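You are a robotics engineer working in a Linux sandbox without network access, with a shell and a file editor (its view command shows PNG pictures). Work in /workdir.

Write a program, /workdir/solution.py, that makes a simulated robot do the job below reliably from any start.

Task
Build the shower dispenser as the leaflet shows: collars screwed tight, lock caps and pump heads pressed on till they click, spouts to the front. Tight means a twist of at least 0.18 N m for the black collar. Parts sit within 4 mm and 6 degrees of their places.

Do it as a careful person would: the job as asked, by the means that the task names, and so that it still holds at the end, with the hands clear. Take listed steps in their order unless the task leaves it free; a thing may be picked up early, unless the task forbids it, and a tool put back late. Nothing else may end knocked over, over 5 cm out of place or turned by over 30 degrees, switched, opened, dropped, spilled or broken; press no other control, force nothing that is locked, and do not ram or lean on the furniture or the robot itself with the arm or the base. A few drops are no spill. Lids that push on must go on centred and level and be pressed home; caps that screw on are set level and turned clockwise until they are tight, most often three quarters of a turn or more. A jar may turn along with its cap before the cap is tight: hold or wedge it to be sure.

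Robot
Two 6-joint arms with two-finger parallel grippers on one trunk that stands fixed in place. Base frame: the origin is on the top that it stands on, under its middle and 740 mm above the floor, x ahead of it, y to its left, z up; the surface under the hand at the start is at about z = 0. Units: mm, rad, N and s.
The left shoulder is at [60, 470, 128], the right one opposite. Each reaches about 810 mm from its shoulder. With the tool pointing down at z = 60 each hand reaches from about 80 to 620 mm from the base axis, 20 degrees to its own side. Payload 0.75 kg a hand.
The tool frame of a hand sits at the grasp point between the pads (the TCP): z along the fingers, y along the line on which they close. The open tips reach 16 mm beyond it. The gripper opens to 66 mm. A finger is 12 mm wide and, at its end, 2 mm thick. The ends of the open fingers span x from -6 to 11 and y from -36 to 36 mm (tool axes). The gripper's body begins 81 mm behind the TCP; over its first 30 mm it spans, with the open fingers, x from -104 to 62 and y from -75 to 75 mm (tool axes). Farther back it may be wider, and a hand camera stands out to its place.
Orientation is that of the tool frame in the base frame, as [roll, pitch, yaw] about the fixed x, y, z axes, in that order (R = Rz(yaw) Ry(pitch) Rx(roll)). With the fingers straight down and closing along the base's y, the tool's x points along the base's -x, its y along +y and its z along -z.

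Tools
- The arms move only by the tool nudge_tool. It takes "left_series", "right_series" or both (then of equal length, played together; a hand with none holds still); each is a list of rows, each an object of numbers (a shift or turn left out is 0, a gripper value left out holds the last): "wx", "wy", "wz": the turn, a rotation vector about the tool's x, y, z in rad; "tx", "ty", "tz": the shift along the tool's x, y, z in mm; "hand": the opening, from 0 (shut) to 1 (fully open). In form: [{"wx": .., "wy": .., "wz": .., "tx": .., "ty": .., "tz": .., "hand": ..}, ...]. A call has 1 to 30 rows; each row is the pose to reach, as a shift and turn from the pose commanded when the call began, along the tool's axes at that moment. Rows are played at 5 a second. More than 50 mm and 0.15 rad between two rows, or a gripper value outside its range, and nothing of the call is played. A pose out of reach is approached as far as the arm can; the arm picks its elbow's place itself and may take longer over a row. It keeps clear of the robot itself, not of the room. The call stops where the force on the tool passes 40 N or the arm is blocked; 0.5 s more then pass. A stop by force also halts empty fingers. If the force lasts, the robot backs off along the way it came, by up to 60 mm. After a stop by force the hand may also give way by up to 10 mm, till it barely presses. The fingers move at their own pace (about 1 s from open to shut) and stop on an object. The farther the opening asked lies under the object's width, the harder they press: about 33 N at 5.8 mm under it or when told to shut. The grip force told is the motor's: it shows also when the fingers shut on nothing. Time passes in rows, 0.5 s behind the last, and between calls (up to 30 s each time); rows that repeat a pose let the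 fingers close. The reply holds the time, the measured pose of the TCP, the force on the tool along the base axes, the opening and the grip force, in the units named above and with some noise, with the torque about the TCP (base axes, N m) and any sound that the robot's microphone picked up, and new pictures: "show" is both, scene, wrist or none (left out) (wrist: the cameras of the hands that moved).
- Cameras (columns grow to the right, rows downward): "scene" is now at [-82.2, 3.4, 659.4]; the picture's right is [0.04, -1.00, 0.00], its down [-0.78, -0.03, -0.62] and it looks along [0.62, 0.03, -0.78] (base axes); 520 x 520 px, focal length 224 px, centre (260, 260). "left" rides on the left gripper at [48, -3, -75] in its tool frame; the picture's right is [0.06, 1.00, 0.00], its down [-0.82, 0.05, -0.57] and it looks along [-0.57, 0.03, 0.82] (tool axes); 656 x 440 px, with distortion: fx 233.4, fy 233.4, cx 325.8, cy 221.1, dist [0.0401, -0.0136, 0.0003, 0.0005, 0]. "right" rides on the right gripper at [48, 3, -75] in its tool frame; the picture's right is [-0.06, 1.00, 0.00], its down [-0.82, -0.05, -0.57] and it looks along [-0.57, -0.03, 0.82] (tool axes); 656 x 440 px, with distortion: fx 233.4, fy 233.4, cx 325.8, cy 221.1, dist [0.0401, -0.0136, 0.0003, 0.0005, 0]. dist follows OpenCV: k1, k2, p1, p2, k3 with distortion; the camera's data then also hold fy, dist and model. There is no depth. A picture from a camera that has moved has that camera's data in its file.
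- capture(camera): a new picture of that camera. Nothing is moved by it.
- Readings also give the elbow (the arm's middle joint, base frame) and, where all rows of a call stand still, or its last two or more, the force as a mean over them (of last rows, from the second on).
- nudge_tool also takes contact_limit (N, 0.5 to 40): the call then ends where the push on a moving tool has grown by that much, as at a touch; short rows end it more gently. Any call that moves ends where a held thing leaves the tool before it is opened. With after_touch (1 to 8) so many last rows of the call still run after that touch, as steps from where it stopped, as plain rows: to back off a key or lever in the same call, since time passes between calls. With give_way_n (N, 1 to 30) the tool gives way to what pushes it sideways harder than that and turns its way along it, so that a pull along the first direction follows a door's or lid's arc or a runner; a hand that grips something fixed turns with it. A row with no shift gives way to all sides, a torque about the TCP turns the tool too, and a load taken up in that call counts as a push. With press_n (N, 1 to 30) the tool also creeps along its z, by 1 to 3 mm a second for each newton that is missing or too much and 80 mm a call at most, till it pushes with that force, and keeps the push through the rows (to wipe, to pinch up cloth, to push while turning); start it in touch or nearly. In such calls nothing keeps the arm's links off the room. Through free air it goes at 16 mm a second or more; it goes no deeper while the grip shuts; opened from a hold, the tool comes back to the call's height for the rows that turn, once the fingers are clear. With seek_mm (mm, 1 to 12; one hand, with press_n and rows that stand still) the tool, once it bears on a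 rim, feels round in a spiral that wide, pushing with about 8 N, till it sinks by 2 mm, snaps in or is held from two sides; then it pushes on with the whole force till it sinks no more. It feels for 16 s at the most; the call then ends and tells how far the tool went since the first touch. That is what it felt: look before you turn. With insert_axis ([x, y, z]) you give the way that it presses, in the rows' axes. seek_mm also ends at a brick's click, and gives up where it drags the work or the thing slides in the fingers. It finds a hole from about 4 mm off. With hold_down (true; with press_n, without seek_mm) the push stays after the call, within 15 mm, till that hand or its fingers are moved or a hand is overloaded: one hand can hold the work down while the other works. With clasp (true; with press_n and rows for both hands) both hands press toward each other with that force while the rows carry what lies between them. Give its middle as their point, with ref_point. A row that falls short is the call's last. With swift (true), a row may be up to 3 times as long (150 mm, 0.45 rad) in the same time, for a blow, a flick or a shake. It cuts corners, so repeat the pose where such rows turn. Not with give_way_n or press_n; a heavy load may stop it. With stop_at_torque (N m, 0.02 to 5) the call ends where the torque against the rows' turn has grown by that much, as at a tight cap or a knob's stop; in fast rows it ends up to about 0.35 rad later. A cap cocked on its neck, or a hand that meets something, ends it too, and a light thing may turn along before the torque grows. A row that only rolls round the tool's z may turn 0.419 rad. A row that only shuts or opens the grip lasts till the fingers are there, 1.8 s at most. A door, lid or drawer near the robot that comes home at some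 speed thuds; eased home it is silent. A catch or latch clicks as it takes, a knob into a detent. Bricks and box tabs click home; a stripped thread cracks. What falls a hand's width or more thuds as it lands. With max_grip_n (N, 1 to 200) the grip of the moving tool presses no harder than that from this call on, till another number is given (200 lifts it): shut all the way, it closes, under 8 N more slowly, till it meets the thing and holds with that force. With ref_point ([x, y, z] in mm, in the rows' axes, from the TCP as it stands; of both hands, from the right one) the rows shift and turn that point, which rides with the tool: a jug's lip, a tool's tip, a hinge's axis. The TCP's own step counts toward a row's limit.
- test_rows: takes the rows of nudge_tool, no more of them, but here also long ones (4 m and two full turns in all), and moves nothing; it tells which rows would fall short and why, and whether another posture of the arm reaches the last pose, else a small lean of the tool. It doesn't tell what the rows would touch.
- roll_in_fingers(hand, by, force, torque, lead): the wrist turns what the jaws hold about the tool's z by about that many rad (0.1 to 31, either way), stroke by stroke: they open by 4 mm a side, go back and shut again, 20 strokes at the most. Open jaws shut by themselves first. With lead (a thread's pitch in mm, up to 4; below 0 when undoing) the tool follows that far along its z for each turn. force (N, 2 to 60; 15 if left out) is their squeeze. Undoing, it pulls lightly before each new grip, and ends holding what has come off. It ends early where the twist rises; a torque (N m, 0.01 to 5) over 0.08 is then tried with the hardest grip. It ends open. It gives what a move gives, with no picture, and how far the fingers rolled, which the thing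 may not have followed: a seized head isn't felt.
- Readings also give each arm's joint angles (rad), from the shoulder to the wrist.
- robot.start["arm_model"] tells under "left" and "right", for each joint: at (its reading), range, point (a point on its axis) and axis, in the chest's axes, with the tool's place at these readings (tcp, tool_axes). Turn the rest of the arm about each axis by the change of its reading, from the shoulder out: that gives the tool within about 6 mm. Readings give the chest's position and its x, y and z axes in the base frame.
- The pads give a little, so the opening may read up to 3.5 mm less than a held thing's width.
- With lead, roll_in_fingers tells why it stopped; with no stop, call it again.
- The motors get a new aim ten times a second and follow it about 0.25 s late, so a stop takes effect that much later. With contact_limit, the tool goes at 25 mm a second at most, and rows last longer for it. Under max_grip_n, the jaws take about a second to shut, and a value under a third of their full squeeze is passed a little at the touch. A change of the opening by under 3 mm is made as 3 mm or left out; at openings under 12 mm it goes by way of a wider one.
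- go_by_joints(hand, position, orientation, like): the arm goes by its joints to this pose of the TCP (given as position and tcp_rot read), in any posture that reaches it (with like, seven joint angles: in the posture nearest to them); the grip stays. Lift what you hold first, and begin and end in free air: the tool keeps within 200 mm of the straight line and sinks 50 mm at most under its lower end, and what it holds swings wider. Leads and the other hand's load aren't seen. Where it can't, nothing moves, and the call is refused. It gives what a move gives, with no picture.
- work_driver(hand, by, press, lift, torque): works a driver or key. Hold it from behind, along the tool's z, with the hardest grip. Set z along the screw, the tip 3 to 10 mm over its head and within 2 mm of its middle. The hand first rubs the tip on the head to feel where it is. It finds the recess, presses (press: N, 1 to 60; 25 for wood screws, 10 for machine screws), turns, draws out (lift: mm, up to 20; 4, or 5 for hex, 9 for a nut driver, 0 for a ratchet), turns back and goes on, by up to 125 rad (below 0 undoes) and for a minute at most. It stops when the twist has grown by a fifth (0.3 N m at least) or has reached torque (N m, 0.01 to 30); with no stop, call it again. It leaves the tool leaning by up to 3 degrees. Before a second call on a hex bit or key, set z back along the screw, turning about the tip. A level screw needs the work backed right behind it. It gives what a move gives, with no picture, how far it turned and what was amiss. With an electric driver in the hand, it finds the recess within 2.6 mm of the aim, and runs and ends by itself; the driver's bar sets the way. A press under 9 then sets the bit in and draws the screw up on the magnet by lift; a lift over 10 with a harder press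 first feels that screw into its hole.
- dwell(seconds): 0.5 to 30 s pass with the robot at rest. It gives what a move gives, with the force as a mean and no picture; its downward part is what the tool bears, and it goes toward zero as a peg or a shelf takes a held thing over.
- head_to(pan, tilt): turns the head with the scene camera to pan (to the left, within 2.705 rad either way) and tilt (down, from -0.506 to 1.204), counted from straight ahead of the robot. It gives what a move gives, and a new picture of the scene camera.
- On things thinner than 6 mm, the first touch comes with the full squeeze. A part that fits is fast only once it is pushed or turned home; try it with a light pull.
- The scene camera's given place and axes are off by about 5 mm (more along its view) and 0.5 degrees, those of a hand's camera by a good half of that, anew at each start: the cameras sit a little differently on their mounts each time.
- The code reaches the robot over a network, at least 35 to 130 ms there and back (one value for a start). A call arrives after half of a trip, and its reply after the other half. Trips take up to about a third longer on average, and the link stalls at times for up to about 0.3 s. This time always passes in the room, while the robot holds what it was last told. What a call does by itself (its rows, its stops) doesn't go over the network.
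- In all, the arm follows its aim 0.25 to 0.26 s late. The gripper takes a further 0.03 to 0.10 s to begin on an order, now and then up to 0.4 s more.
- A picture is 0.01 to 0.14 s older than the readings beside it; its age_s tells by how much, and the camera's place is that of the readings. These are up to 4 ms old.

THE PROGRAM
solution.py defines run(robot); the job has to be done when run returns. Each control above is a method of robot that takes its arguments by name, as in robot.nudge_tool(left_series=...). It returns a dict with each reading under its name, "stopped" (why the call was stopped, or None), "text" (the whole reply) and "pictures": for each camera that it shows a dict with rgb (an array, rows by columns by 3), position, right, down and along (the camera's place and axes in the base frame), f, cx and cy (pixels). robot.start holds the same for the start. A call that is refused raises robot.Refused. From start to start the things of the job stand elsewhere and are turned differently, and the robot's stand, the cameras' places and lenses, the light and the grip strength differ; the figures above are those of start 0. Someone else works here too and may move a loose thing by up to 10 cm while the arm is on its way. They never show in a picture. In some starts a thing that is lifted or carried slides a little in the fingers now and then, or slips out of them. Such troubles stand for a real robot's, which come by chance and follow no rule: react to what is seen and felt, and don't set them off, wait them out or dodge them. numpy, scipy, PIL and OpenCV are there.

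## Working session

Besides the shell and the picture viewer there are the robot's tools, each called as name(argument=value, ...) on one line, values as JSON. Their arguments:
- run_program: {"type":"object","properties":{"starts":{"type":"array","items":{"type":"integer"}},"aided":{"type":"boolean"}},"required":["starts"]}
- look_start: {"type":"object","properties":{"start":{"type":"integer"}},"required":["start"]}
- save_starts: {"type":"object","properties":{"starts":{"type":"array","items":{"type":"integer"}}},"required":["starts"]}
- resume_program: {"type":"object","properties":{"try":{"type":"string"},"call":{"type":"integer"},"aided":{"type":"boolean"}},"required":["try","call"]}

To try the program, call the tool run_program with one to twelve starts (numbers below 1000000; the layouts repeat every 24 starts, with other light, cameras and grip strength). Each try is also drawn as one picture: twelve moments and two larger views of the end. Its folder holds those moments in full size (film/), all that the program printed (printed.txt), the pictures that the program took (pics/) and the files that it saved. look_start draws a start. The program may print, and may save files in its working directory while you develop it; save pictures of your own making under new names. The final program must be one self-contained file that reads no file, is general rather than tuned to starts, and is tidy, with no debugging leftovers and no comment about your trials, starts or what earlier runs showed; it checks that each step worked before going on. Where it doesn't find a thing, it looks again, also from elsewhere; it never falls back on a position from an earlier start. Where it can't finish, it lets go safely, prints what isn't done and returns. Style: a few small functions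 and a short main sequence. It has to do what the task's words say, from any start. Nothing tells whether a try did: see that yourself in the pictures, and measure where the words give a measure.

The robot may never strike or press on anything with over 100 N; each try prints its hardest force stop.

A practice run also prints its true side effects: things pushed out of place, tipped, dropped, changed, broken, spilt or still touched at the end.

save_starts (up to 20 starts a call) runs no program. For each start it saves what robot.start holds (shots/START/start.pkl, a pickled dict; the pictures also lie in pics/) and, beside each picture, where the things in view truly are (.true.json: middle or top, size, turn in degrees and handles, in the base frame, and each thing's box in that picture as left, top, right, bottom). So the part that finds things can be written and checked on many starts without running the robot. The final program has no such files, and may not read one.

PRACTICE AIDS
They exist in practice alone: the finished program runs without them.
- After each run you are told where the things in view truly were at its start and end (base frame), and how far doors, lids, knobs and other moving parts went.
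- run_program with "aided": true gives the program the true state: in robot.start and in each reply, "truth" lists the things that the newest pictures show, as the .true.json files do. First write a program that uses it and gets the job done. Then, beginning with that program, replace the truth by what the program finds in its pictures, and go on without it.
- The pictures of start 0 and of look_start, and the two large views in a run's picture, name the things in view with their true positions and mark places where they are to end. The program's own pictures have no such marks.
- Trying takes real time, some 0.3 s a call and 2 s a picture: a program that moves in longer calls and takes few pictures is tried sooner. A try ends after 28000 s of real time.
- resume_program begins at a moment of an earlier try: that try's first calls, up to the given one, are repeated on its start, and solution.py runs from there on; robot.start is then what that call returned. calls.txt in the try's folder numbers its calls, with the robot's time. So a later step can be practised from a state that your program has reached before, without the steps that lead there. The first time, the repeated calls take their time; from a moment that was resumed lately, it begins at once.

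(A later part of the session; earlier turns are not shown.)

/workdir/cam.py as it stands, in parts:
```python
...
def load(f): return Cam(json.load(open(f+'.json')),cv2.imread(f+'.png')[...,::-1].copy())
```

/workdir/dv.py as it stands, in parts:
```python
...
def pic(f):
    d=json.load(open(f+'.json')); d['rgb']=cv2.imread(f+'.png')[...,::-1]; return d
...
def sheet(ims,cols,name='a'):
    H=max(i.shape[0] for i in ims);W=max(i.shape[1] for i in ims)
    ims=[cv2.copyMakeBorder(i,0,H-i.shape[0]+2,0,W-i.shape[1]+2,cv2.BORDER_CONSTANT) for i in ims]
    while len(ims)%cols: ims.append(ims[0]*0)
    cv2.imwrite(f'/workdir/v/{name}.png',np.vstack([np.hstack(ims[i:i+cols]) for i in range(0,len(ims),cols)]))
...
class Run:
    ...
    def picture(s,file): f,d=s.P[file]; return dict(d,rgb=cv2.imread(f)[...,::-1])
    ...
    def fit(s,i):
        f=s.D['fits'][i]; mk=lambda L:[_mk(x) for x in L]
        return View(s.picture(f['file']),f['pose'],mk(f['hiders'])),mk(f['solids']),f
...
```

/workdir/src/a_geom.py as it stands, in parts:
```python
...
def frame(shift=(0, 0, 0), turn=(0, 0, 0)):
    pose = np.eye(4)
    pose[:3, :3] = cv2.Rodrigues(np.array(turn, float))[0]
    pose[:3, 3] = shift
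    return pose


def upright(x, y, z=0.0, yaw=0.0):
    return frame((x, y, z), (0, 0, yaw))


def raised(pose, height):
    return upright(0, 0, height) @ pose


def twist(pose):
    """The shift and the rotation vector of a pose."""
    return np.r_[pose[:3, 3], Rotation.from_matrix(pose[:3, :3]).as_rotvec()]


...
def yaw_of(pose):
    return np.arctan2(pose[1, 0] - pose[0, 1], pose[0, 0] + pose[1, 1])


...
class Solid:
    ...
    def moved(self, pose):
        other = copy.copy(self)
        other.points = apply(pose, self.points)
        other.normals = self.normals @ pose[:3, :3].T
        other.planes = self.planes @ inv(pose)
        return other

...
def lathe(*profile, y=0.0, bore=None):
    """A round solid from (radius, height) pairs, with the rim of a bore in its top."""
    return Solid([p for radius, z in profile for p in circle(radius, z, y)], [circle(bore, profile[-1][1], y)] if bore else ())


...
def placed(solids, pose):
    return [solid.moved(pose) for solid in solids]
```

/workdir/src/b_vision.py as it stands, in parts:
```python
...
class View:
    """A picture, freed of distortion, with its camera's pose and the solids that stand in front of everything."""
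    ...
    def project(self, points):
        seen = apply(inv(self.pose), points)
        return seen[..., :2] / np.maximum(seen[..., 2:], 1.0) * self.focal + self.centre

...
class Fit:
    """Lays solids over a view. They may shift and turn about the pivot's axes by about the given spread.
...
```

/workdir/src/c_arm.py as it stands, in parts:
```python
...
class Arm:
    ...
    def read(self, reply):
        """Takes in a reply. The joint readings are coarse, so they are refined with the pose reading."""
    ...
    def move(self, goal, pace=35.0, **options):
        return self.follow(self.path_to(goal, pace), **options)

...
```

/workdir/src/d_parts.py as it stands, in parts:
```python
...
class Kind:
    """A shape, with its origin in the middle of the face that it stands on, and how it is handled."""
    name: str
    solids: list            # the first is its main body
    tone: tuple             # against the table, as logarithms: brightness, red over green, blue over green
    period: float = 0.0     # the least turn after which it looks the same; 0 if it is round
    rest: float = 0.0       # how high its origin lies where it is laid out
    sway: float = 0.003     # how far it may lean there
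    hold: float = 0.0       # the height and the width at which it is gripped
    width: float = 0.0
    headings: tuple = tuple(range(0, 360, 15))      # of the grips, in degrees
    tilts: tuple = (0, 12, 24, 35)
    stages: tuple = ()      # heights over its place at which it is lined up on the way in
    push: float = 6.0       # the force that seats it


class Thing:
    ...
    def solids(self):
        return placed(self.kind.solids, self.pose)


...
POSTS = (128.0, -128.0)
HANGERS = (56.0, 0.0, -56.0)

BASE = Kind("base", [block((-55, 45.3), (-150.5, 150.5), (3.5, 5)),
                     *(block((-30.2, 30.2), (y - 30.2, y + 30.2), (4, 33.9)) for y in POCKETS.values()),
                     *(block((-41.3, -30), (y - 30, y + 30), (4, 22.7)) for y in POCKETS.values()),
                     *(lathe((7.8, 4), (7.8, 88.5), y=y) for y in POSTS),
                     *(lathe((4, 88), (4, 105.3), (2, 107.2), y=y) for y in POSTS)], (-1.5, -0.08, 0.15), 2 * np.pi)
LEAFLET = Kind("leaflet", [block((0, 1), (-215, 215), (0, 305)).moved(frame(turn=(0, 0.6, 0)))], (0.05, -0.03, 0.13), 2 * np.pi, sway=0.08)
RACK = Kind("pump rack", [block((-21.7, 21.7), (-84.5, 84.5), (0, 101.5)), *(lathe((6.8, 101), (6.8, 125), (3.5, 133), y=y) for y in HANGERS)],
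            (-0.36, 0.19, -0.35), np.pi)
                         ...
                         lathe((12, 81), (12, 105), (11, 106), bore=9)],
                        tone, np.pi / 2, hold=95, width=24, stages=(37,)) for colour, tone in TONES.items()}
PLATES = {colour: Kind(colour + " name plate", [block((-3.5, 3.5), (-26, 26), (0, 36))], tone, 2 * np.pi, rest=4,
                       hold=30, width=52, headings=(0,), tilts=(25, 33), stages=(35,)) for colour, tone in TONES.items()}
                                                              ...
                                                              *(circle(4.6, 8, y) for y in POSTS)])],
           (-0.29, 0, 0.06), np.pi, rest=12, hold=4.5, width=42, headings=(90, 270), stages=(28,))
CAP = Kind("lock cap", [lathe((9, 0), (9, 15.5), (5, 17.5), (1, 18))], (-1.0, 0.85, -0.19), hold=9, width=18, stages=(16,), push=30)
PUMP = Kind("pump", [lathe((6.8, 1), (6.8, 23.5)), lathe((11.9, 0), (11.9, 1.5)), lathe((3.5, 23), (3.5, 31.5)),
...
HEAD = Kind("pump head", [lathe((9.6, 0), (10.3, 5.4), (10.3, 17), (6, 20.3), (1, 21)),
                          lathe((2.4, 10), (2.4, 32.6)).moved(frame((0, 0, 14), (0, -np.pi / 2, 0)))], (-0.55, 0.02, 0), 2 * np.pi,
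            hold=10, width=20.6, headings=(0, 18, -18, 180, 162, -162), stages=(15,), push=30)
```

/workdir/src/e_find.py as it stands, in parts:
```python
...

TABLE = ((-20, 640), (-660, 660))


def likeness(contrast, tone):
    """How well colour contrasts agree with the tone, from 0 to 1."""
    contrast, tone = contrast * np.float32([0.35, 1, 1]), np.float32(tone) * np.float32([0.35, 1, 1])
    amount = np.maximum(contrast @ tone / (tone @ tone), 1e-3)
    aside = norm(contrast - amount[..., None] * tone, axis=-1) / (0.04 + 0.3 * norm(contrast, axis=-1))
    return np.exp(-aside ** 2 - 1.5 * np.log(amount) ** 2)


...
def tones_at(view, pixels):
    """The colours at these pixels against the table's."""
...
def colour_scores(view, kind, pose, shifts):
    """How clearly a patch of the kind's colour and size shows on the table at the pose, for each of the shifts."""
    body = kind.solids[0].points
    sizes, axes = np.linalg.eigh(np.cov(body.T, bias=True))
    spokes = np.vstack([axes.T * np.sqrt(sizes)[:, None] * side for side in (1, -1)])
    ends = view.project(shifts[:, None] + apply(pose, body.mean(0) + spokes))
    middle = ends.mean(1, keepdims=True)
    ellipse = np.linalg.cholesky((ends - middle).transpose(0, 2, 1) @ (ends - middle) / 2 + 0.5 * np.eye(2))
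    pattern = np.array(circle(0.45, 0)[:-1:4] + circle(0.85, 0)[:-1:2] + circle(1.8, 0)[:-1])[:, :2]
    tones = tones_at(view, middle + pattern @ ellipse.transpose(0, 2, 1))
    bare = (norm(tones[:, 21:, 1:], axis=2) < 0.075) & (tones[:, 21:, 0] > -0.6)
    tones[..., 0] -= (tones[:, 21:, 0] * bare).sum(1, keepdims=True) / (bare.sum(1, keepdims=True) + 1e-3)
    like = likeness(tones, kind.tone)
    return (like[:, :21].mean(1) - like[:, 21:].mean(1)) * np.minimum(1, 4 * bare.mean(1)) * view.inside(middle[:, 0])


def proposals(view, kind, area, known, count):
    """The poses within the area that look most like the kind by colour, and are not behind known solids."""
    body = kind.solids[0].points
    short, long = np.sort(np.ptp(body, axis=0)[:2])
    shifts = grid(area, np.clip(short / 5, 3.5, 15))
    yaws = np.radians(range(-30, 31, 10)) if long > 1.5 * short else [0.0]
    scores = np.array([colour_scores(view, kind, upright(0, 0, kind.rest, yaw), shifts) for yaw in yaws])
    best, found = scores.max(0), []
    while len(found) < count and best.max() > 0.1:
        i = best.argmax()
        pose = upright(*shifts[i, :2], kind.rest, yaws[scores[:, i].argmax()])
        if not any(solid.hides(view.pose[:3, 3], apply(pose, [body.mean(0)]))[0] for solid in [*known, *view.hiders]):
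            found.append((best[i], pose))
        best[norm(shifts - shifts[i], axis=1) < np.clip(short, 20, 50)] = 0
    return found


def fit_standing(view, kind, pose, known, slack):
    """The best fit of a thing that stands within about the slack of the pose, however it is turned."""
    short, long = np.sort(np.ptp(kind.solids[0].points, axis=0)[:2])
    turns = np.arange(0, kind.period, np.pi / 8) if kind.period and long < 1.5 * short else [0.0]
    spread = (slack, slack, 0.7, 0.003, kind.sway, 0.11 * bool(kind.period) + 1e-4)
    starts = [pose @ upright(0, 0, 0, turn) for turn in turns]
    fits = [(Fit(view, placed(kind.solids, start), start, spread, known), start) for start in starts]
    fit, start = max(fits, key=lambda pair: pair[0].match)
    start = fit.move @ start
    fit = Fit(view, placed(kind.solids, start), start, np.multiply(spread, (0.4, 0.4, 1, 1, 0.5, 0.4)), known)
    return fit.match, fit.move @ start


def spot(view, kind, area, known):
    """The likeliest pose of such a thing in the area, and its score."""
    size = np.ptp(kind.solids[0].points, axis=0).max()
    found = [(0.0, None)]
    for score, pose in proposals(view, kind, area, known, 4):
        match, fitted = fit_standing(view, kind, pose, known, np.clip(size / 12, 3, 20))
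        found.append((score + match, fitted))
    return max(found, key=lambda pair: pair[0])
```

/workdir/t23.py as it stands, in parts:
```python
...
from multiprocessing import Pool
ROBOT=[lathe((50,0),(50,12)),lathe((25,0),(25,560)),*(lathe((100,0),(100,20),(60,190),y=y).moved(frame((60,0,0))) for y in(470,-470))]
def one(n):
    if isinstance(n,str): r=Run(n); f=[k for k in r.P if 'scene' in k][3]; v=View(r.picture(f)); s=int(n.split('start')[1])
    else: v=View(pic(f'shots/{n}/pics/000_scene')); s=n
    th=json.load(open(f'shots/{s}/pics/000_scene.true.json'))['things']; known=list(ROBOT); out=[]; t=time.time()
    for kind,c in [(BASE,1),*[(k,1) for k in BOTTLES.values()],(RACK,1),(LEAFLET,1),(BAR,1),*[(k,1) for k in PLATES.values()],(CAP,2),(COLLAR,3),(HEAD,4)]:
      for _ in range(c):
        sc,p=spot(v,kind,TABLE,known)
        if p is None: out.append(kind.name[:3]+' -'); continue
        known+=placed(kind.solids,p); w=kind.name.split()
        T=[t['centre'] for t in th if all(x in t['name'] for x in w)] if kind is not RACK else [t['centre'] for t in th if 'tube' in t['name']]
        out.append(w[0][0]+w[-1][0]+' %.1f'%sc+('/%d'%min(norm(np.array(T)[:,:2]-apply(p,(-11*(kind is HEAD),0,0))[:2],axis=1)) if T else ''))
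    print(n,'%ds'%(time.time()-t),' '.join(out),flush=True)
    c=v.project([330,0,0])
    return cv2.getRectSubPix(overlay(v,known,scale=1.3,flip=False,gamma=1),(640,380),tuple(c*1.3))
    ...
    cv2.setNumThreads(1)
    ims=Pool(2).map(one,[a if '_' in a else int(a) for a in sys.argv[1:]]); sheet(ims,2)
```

View /workdir/v/a.png

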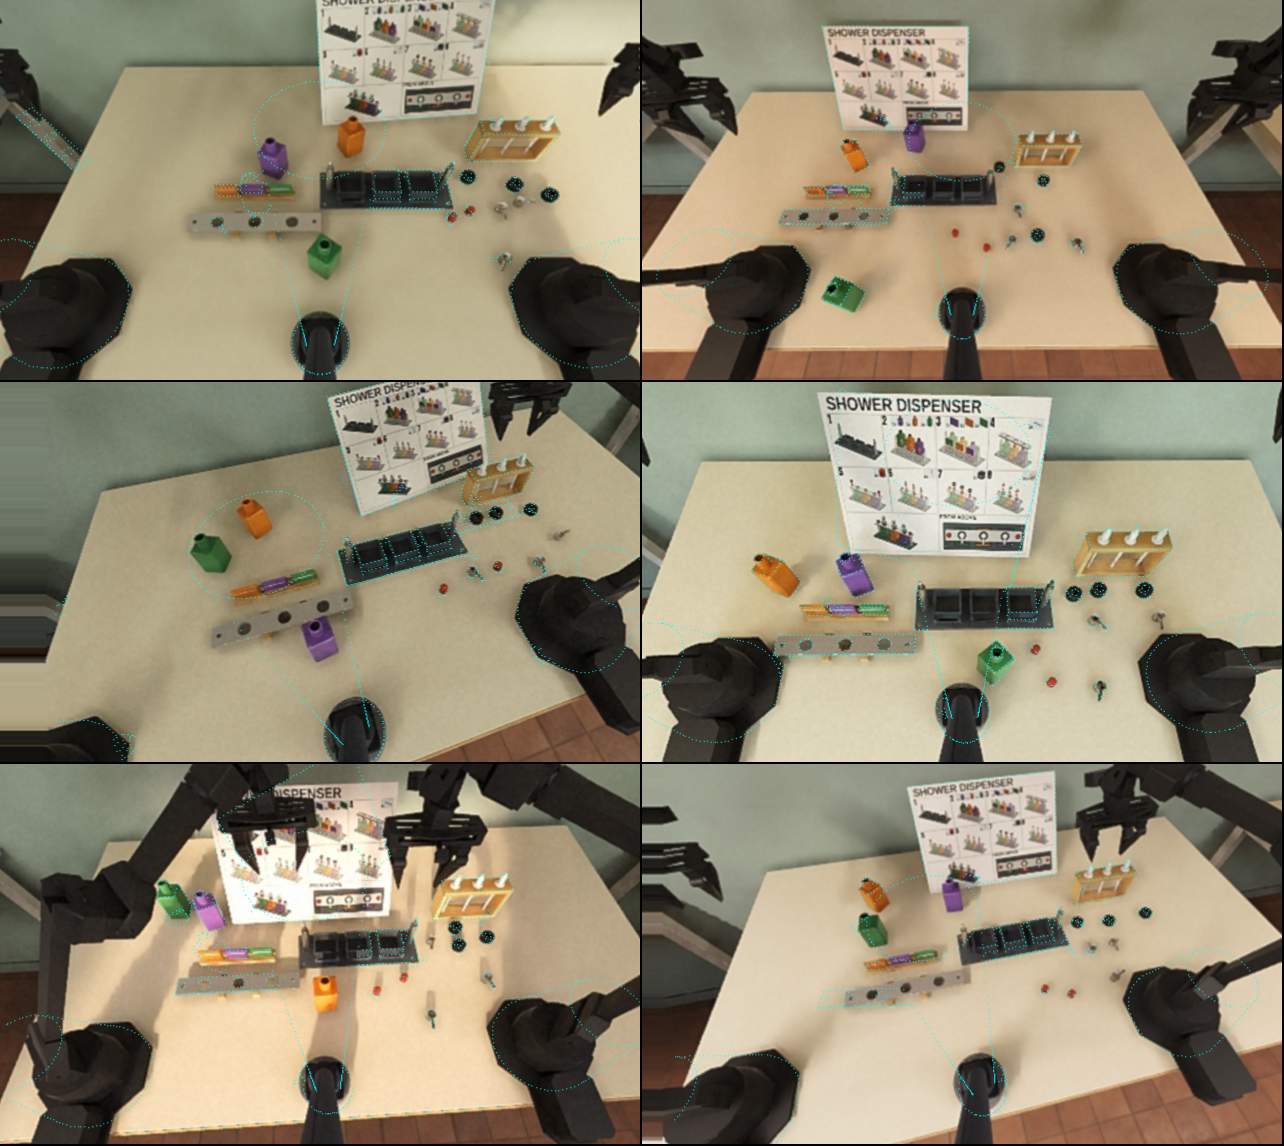

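```bash
cd /workdir && python3 - <<'EOF'
s=open('/workdir/src/d_parts.py').read()
s=s.replace("    sway: float = 0.003     # how far it may lean there\n","    tries: tuple = ((0, 0, 0),)     # turns from which its outline is fitted, and how far it may lean from them\n    sway: float = 0.003\n")
s=s.replace("2 * np.pi, sway=0.08)","2 * np.pi,\n               tries=[(0, lean, 0) for lean in (-0.25, -0.12, 0, 0.12)], sway=0.05)")
s=s.replace("tone, np.pi / 2, hold=95","tone, np.pi / 2, tries=TURNS[:4], hold=95")
s=s.replace("            hold=10, width=20.6,","            tries=TURNS, hold=10, width=20.6,")
s=s.replace("HANGERS = (56.0, 0.0, -56.0)\n","HANGERS = (56.0, 0.0, -56.0)\nTURNS = [(0, 0, k * np.pi / 8) for k in range(16)]\n")
open('/workdir/src/d_parts.py','w').write(s)
s=open('/workdir/src/e_find.py').read()
s=s.replace("""    short, long = np.sort(np.ptp(kind.solids[0].points, axis=0)[:2])
    turns = np.arange(0, kind.period, np.pi / 8) if kind.period and long < 1.5 * short else [0.0]
""","").replace("[pose @ upright(0, 0, 0, turn) for turn in turns]","[pose @ frame(turn=turn) for turn in kind.tries]").replace("4 * bare.mean(1)","2 * bare.mean(1)")
open('/workdir/src/e_find.py','w').write(s)
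s=open('t23.py').read()
s=s.replace("ROBOT=[lathe((50,0),(50,12)),lathe((25,0),(25,560)),*(lathe((100,0),(100,20),(60,190),y=y)","ROBOT=[lathe((50,0),(50,12)),lathe((25,0),(25,500)).moved(frame(turn=(0,-.25,0))),*(lathe((100,0),(100,20),(55,130),y=y)")
s=s.replace("        known+=placed(kind.solids,p); w=","""        if kind is BASE:
            f=Fit(v,placed(kind.solids,p),p,(3,3,8,.003,.003,.01)); p=f.move@p; out.append('z%.0f'%p[2,3]); v.pose=raised(v.pose,-p[2,3]); p=raised(p,-p[2,3]); P=max([t['centre'] for t in th if 'tube' in t['name']],key=lambda p:p[1]); off=p[:2,3]-(P[0]-99.5,P[1]+244); out.append('%d,%d'%tuple(off))
        if kind is LEAFLET: out.append('%d'%(57.3*(.6+twist(upright(0,0,0,-yaw_of(p))@p)[4])))
        known+=placed(kind.solids,p); w=""").replace("np.array(T)[:,:2]-","np.array(T)[:,:2]+off-").replace("'%ds'%(time.time()-t),","").replace("sheet(ims,2)","sheet(ims[:6],2)")
open('t23.py','w').write(s)
EOF
export OMP_NUM_THREADS=1 OPENBLAS_NUM_THREADS=1; python3 t23.py 008_start4 008_start22 2 5 10 14 1 7 13 16 19 23
```

```text
2 z-5 -2,-1 bb 1.6 gb 1.9/1 ob 1.7/0 pb 1.5/1 pr 1.5/4 30 ll 1.4 lb 1.1/0 gp 1.2/4 op 1.4/0 pp 1.0/2 lc 0.4 lc 0.4 cc 1.6/2 cc 1.4/4 cc 1.4/1 ph 1.0/4 ph 1.2/3 ph 0.7/897 ph 0.7/7
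008_start4 z0 -2,0 bb 1.6 gb 1.7/0 ob 1.7/2 pb 1.7/1 pr 1.6/2 30 ll 1.5 lb 1.0/594 gp 1.3/2 op 1.4/2 pp 1.1/5 lc 0.4 lc 0.4 cc 1.7/2 cc 1.6/1 cc 1.5/2 ph 1.2/443 ph 1.2/591 ph 0.9/522 ph 0.9/124
008_start22 z-2 -2,2 bb 1.6 gb 1.8/0 ob 1.8/0 pb 1.6/1 pr 1.4/3 31 ll 1.4 lb 1.0/79 gp 1.0/2 op 1.0/1 pp 1.1/4 lc 0.4 lc 0.3 cc 1.2/4 cc 1.1/3 cc 1.0/3 ph 1.5/0 ph 1.3/5 ph 1.0/557 ph 0.8/58
5 z-8 6,3 bb 1.6 gb 1.7/0 ob 1.8/7 pb 1.7/5 pr 1.5/2 31 ll 1.5 lb 1.1/4 gp 1.0/3 op 1.1/13 pp 0.7/34 lc 1.2 lc 0.4 cc 1.6/2 cc 1.4/0 cc 1.4/2 ph 1.2/644 ph 1.1/2 ph 0.9/390 ph 1.0/9
1 z-2 -3,-6 bb 1.5 gb 0.9/30 ob 1.2/3 pb 1.3/2 pr 1.5/3 32 ll 0.8 lb 1.2/0 gp 0.8/2 op 0.9/2 pp 0.7/65 lc 0.3 lc 0.2 cc 1.5/0 cc 1.5/1 cc 0.9/8 ph 0.6/108 ph 1.0/133 ph 0.4/280 ph 0.4/135
10 z2 5,3 bb 1.6 gb 1.6/10 ob 1.3/1 pb 1.1/23 pr 1.4/3 31 ll 0.9 lb 0.8/53 gp 0.9/5 op 1.1/7 pp 1.0/123 lc 0.3 lc 0.3 cc 1.5/2 cc 1.5/1 cc 1.2/3 ph 1.4/1 ph 1.2/2 ph 1.0/307 ph 1.0/337
7 z-4 0,-1 bb 1.5 gb 1.4/26 ob 1.7/1 pb 1.7/1 pr 1.3/1 29 ll 1.1 lb 1.2/1 gp 0.9/19 op 1.0/0 pp 1.0/5 lc 0.3 lc 0.3 cc 1.5/1 cc 1.3/2 cc 1.1/1 ph 0.5/601 ph 0.4/148 ph 1.2/2 ph 0.4/420
14 z3 10,4 bb 1.6 gb 1.7/3 ob 1.7/6 pb 1.8/4 pr 1.4/9 27 ll 1.4 lb 1.2/2 gp 1.0/3 op 1.0/3 pp 0.8/16 lc 0.4 lc 0.4 cc 1.4/5 cc 1.4/4 cc 1.1/3 ph 1.2/334 ph 0.9/408 ph 0.8/64 ph 0.8/386
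19 z-5 -5,3 bb 1.7 gb 1.8/1 ob 1.0/5 pb 1.9/0 pr 1.4/2 32 ll 1.1 lb 1.2/0 gp 1.1/4 op 1.0/0 pp 1.2/6 lc 0.4 lc 0.3 cc 1.6/1 cc 1.6/1 cc 1.4/1 ph 1.4/1 ph 1.1/1 ph 0.9/376 ph 0.7/125
13 z2 0,10 bb 1.6 gb 1.6/9 ob 1.5/4 pb 1.7/5 pr 1.5/2 31 ll 1.3 lb 0.8/83 gp 1.1/6 op 0.9/6 pp 0.9/12 lc 0.4 lc 0.3 cc 1.4/5 cc 1.4/4 cc 1.3/4 ph 1.3/3 ph 1.0/376 ph 1.0/445 ph 1.0/10
16 z-4 -6,2 bb 1.6 gb 1.7/5 ob 1.2/1 pb 1.8/6 pr 1.1/55 18 ll 1.0 lb 1.1/5 gp 0.9/6 op 1.2/364 pp 0.8/6 lc 0.3/64 lc 0.2/4 cc 1.4/6 cc 1.1/11 cc 1.1/7 ph 0.8/162 ph 0.8/364 ph 0.7/865 ph 0.5/409
23 z-2 -1,1 bb 1.6 gb 1.7/3 ob 0.7/200 pb 1.3/25 pr 1.5/2 17 ll 0.8 lb 1.1/2 gp 1.3/6 op 0.8/177 pp 1.2/7 lc 0.4 lc 0.3 cc 1.5/3 cc 1.4/0 cc 1.0/893 ph 1.0/15 ph 0.7/309 ph 0.7/372 ph 0.8/364
```

```bash
cd /workdir && python3 - <<'EOF'
s=open('/workdir/src/d_parts.py').read()
s=s.replace("    tries: tuple = ((0, 0, 0),)     # turns from which its outline is fitted, and how far it may lean from them\n    sway: float = 0.003\n","    tries: tuple = ((0, 0, 0),)     # x, y and yaw, from a rough pose, at which its outline is tried\n")
s=s.replace("frame(turn=(0, 0.6, 0)))], (0.05, -0.03, 0.13), 2 * np.pi,\n               tries=[(0, lean, 0) for lean in (-0.25, -0.12, 0, 0.12)], sway=0.05)","frame(turn=(0, 0.53, 0)))], (0.05, -0.03, 0.13), 2 * np.pi,\n               tries=[(x, y, 0) for x in (-40, 0, 40) for y in (-50, 0, 50)])")
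s=s.replace("np.pi, rest=12, hold=4.5,","np.pi, rest=12, tries=[(0, y, 0) for y in (-70, -35, 0, 35, 70)],\n           hold=4.5,")
s=s.replace("(-0.55, 0.02, 0), 2","(-0.45, 0.02, 0), 2").replace("(-1.0, 0.85, -0.19)","(-0.9, 0.7, -0.16)")
open('/workdir/src/d_parts.py','w').write(s)
s=open('/workdir/src/e_find.py').read()
s=s.replace("[pose @ frame(turn=turn) for turn in kind.tries]","[pose @ upright(x, y, 0, yaw) for x, y, yaw in kind.tries]").replace("np.minimum(1, 4 * bare.mean(1))","X").replace("np.minimum(1, 2 * bare.mean(1))","bare.mean(1)").replace("kind.sway","0.003").replace("(0.4, 0.4, 1, 1, 0.5, 0.4)","(0.4, 0.4, 1, 1, 1, 0.4)")
s=s.replace("    return fit.match, fit.move @ start","    return fit.match * fit.count / (fit.count + 12), fit.move @ start").replace("found.append((score + match, fitted))","found.append((np.sqrt(score) * (0.2 + match), fitted))").replace("best.max() > 0.1:","best.max() > 0.04:")
s=s.replace("TABLE = ((-20, 640), (-660, 660))","TABLE = ((0, 620), (-640, 640))")
open('/workdir/src/e_find.py','w').write(s)
s=open('t23.py').read()
s=s.replace("        if kind is LEAFLET: out.append('%d'%(57.3*(.6+twist(upright(0,0,0,-yaw_of(p))@p)[4])))\n","").replace("' %.1f'%sc","'%d'%(100*sc)")
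open('t23.py','w').write(s)
EOF
export OMP_NUM_THREADS=1 OPENBLAS_NUM_THREADS=1; python3 t23.py 008_start4 008_start22 2 5 10 14 13 19
```

```text
008_start22 z-2 -2,2 bb78 gb82/0 ob68/0 pb60/1 pr71/3 ll51 lb59/1 gp25/6 op31/5 pp28/7 lc8 lc7 cc33/3 cc33/3 cc32/4 ph45/0 ph34/3 ph24/15 ph19/327
008_start4 z0 -2,0 bb82 gb78/0 ob56/2 pb77/1 pr78/2 ll59 lb32/593 gp29/7 op27/6 pp27/4 lc9 lc8 cc56/2 cc53/1 cc46/4 ph34/591 ph31/28 ph30/4 ph28/439
2 z-5 -2,-1 bb84 gb86/1 ob53/3 pb65/1 pr70/4 ll53 lb48/0 gp38/5 op35/3 pp25/7 lc9 lc9 cc47/2 cc37/0 cc36/1 ph37/2 ph29/4 ph27/8 ph26/437
5 z-8 6,3 bb74 gb67/0 ob66/7 pb67/5 pr77/2 ll54 lb50/4 gp25/8 op33/9 pp17/24 lc22 lc8 cc49/2 cc43/5 cc40/0 ph36/2 ph27/642 ph27/9 ph25/11
10 z2 5,3 bb70 gb61/10 ob50/1 pb44/8 pr66/3 ll33 lb54/4 gp33/5 op27/7 pp19/18 lc8 lc7 cc53/2 cc36/4 cc33/13 ph45/1 ph37/2 ph25/15 ph23/319
14 z3 10,5 bb82 gb66/3 ob61/6 pb45/11 pr69/10 ll46 lb53/2 gp25/3 op35/3 pp23/16 lc8 lc8 cc46/5 cc36/1 cc31/3 ph32/336 ph26/4 ph21/64 ph29/9
13 z2 0,10 bb84 gb77/9 ob64/4 pb69/5 pr73/2 ll45 lb52/5 gp26/8 op22/6 pp23/130 lc8 lc8 cc48/3 cc46/5 cc42/4 ph41/3 ph35/2 ph32/4 ph16/109
19 z-5 -5,3 bb90 gb68/1 ob25/36 pb74/0 pr67/2 ll34 lb54/0 gp32/10 op25/4 pp30/5 lc8 lc7 cc46/2 cc45/2 cc29/4 ph36/2 ph31/23 ph26/14 ph22/6
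```

```bash
cd /workdir && cat > t24.py <<'EOF'
from dv import *
r=Run('008_start4'); f=[k for k in r.P if 'scene' in k][3]; v=View(r.picture(f))
print([(round(s,2),p[:2,3]) for s,p in proposals(v,BAR,TABLE,[],8)])
print(colour_scores(v,BAR,upright(0,0,12),np.array([[239.,140,0]])), tones_at(v,v.project([[239,y,20] for y in(30,100,180,250)])))
print(tones_at(v,v.project([[x,y,0] for x in (200,275) for y in(30,180,320)])))
for s in range(24):
    v=View(pic(f'shots/{s}/pics/000_scene')); b=[t['centre'] for t in json.load(open(f'shots/{s}/pics/000_scene.true.json'))['things'] if 'bar' in t['name']][0]
    print(s,tones_at(v,v.project([[b[0],b[1]+y,20] for y in(-110,-40,40,110)])).mean(0),tones_at(v,v.project([[b[0]-50,b[1]+y,0] for y in(-110,0,110)])).mean(0),end=' | ')
EOF
python3 t24.py
```

```text
[(np.float64(0.26), array([ 285.6, -463.6])), (np.float64(0.23), array([235.2, 233.6])), (np.float64(0.23), array([420., 620.])), (np.float64(0.23), array([ 268.8, -421.6])), (np.float64(0.21), array([235.2, 183.2])), (np.float64(0.2), array([ 159.6, -438.4])), (np.float64(0.2), array([243.6, 292.4])), (np.float64(0.18), array([ 151.2, -396.4]))]
[0.06] [[-0.16 -0.    0.06]
 [-0.19 -0.    0.06]
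 [-0.2  -0.01  0.07]
 [-0.17 -0.01  0.08]]
[[-0.2   0.01 -0.03]
 [-0.08  0.03 -0.01]
 [-0.01  0.01 -0.  ]
 [-0.31  0.02 -0.04]
 [-0.35  0.05 -0.05]
 [ 0.02 -0.    0.01]]
0 [-0.41  0.    0.05] [-0.07  0.01 -0.01] | 1 [-0.36 -0.    0.05] [-0.04  0.02 -0.02] | 2 [-0.27 -0.01  0.07] [-0.1   0.01  0.01] | 3 [-0.12 -0.05  0.1 ] [-0.04  0.01 -0.  ] | 4 [-0.19 -0.01  0.06] [-0.03  0.   -0.  ] | 5 [-0.3   0.03  0.03] [ 0.07 -0.    0.03] | 6 [-0.2  -0.01  0.06] [-0.07  0.01 -0.01] | 7 [-0.18 -0.03  0.09] [-0.08  0.02  0.  ] | 8 [-0.16 -0.03  0.08] [-0.04  0.   -0.  ] | 9 [-0.27 -0.04  0.09] [ 0.05  0.01 -0.02] | 10 [-0.38 -0.02  0.07] [ 0.05 -0.01  0.  ] | 11 [-0.23  0.02  0.04] [-0.05  0.02 -0.02] | 12 [-0.3  -0.01  0.05] [-0.08  0.01 -0.01] | 13 [-0.21 -0.02  0.06] [ 0.14 -0.    0.01] | 14 [-0.3   0.02  0.04] [ 0.03 -0.01  0.02] | 15 [-0.35  0.01  0.06] [-0.07  0.02 -0.01] | 16 [-0.39  0.01  0.04] [ 0.01 -0.01  0.02] | 17 [-0.37 -0.01  0.05] [-0.09  0.01 -0.  ] | 18 [-0.29  0.    0.07] [-0.05  0.01 -0.01] | 19 [-0.23 -0.02  0.08] [-0.07  0.01  0.  ] | 20 [-0.25 -0.02  0.07] [-0.44  0.11  0.24] | 21 [-0.31 -0.    0.06] [-0.1   0.02 -0.01] | 22 [-0.24 -0.01  0.08] [-0.09  0.01 -0.02] | 23 [-0.26 -0.02  0.08] [-0.03 -0.   -0.  ] | 
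```

```bash
cd /workdir && python3 - <<'EOF'
s=open('/workdir/src/d_parts.py').read()
s=s.replace("    period: float = 0.0 ","    period: float = 0.0 ").replace("    rest: float = 0.0 ","    shade: float = 0.35     # how much its brightness counts\n    bare: float = 1.0       # how much of the table around it is bare\n    rest: float = 0.0 ")
s=s.replace("(-0.29, 0, 0.06), np.pi, rest=12,","(-0.25, -0.015, 0.07), np.pi, shade=0.1, rest=12,").replace("(0.05, -0.03, 0.13), 2 * np.pi,","(0.05, -0.03, 0.13), 2 * np.pi, shade=0.15, bare=0.3,").replace("tone, 2 * np.pi, rest=4,","tone, 2 * np.pi, bare=0.1, rest=4,").replace("tone, np.pi / 2, tries","tone, np.pi / 2, bare=0.3, tries")
open('/workdir/src/d_parts.py','w').write(s)
s=open('/workdir/src/e_find.py').read()
s=s.replace("def likeness(contrast, tone):","def likeness(contrast, kind):").replace("agree with the tone","agree with the kind's").replace("    contrast, tone = contrast * np.float32([0.35, 1, 1]), np.float32(tone) * np.float32([0.35, 1, 1])","    weights = np.float32([kind.shade, 1, 1])\n    contrast, tone = contrast * weights, np.float32(kind.tone) * weights").replace("likeness(tones, kind.tone)","likeness(tones, kind)")
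s=s.replace("* bare.mean(1) *","* np.minimum(1, bare.mean(1) / kind.bare) *").replace("(0.2 + match)","(0.15 + match ** 2)").replace("known, 4)","known, 5)")
open('/workdir/src/e_find.py','w').write(s)
EOF
export OMP_NUM_THREADS=1 OPENBLAS_NUM_THREADS=1; python3 t23.py 008_start4 008_start22 2 5 10 14 13 19 3 8
```

```text
008_start4 z0 -2,0 bb67 gb61/0 ob66/2 pb62/1 pr59/2 ll91 lb50/0 gp24/0 op38/3 pp22/4 lc6 lc6 cc37/2 cc30/1 cc27/4 ph16/28 ph16/4 ph13/6 ph12/372
2 z-5 -2,-1 bb69 gb74/1 ob55/0 pb51/1 pr49/4 ll84 lb42/0 gp27/2 op40/2 pp31/1 lc6 lc6 cc26/2 cc19/0 cc19/1 ph20/2 ph15/4 ph12/8 ph12/437
008_start22 z-2 -2,2 bb64 gb68/0 ob63/0 pb55/2 pr52/3 ll81 lb51/0 gp18/3 op34/1 pp38/4 lc6 lc5 cc17/3 cc16/3 cc15/4 ph26/0 ph17/3 ph11/15 ph9/327
5 z-8 6,3 bb60 gb66/0 ob66/7 pb61/5 pr56/2 ll92 lb18/278 gp24/3 op40/5 pp17/22 lc11 lc6 cc29/2 cc24/5 cc22/0 ph19/2 ph15/462 ph14/642 ph13/595
10 z2 5,3 bb57 gb56/10 ob42/1 pb28/23 pr51/3 ll44 lb41/4 gp23/5 op20/14 pp22/6 lc6 lc5 cc32/2 cc18/4 cc18/13 ph25/1 ph20/2 ph12/15 ph11/319
13 z2 0,10 bb66 gb58/9 ob57/4 pb60/5 pr51/2 ll66 lb43/5 gp25/5 op14/39 pp11/17 lc6 lc6 cc26/3 cc25/5 cc22/4 ph21/3 ph18/2 ph16/4 ph10/375
14 z3 10,5 bb63 gb59/3 ob63/6 pb69/4 pr45/10 ll74 lb31/2 gp22/4 op41/4 pp34/5 lc6 lc6 cc25/5 cc18/1 cc15/3 ph16/336 ph12/4 ph16/9 ph10/354
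19 z-5 -5,3 bb72 gb61/1 ob41/1 pb60/0 pr45/2 ll45 lb46/0 gp26/4 op26/2 pp27/2 lc6 lc5 cc26/2 cc25/2 cc14/4 ph18/2 ph14/23 ph13/14 ph10/6
3 z-4 4,0 bb65 gb61/1 ob55/1 pb50/2 pr36/2 ll39 lb43/2 gp24/6 op30/2 pp37/3 lc6 lc5 cc23/1 cc20/3 cc13/378 ph22/18 ph13/19 ph12/13 ph10/10
8 z-10 8,8 bb45 gb55/1 ob53/1 pb61/2 pr59/1 ll46 lb51/1 gp26/5 op26/1 pp28/1 lc6 lc6 cc28/1 cc27/2 cc26/1 ph26/2 ph21/1 ph18/3 ph11/5
```

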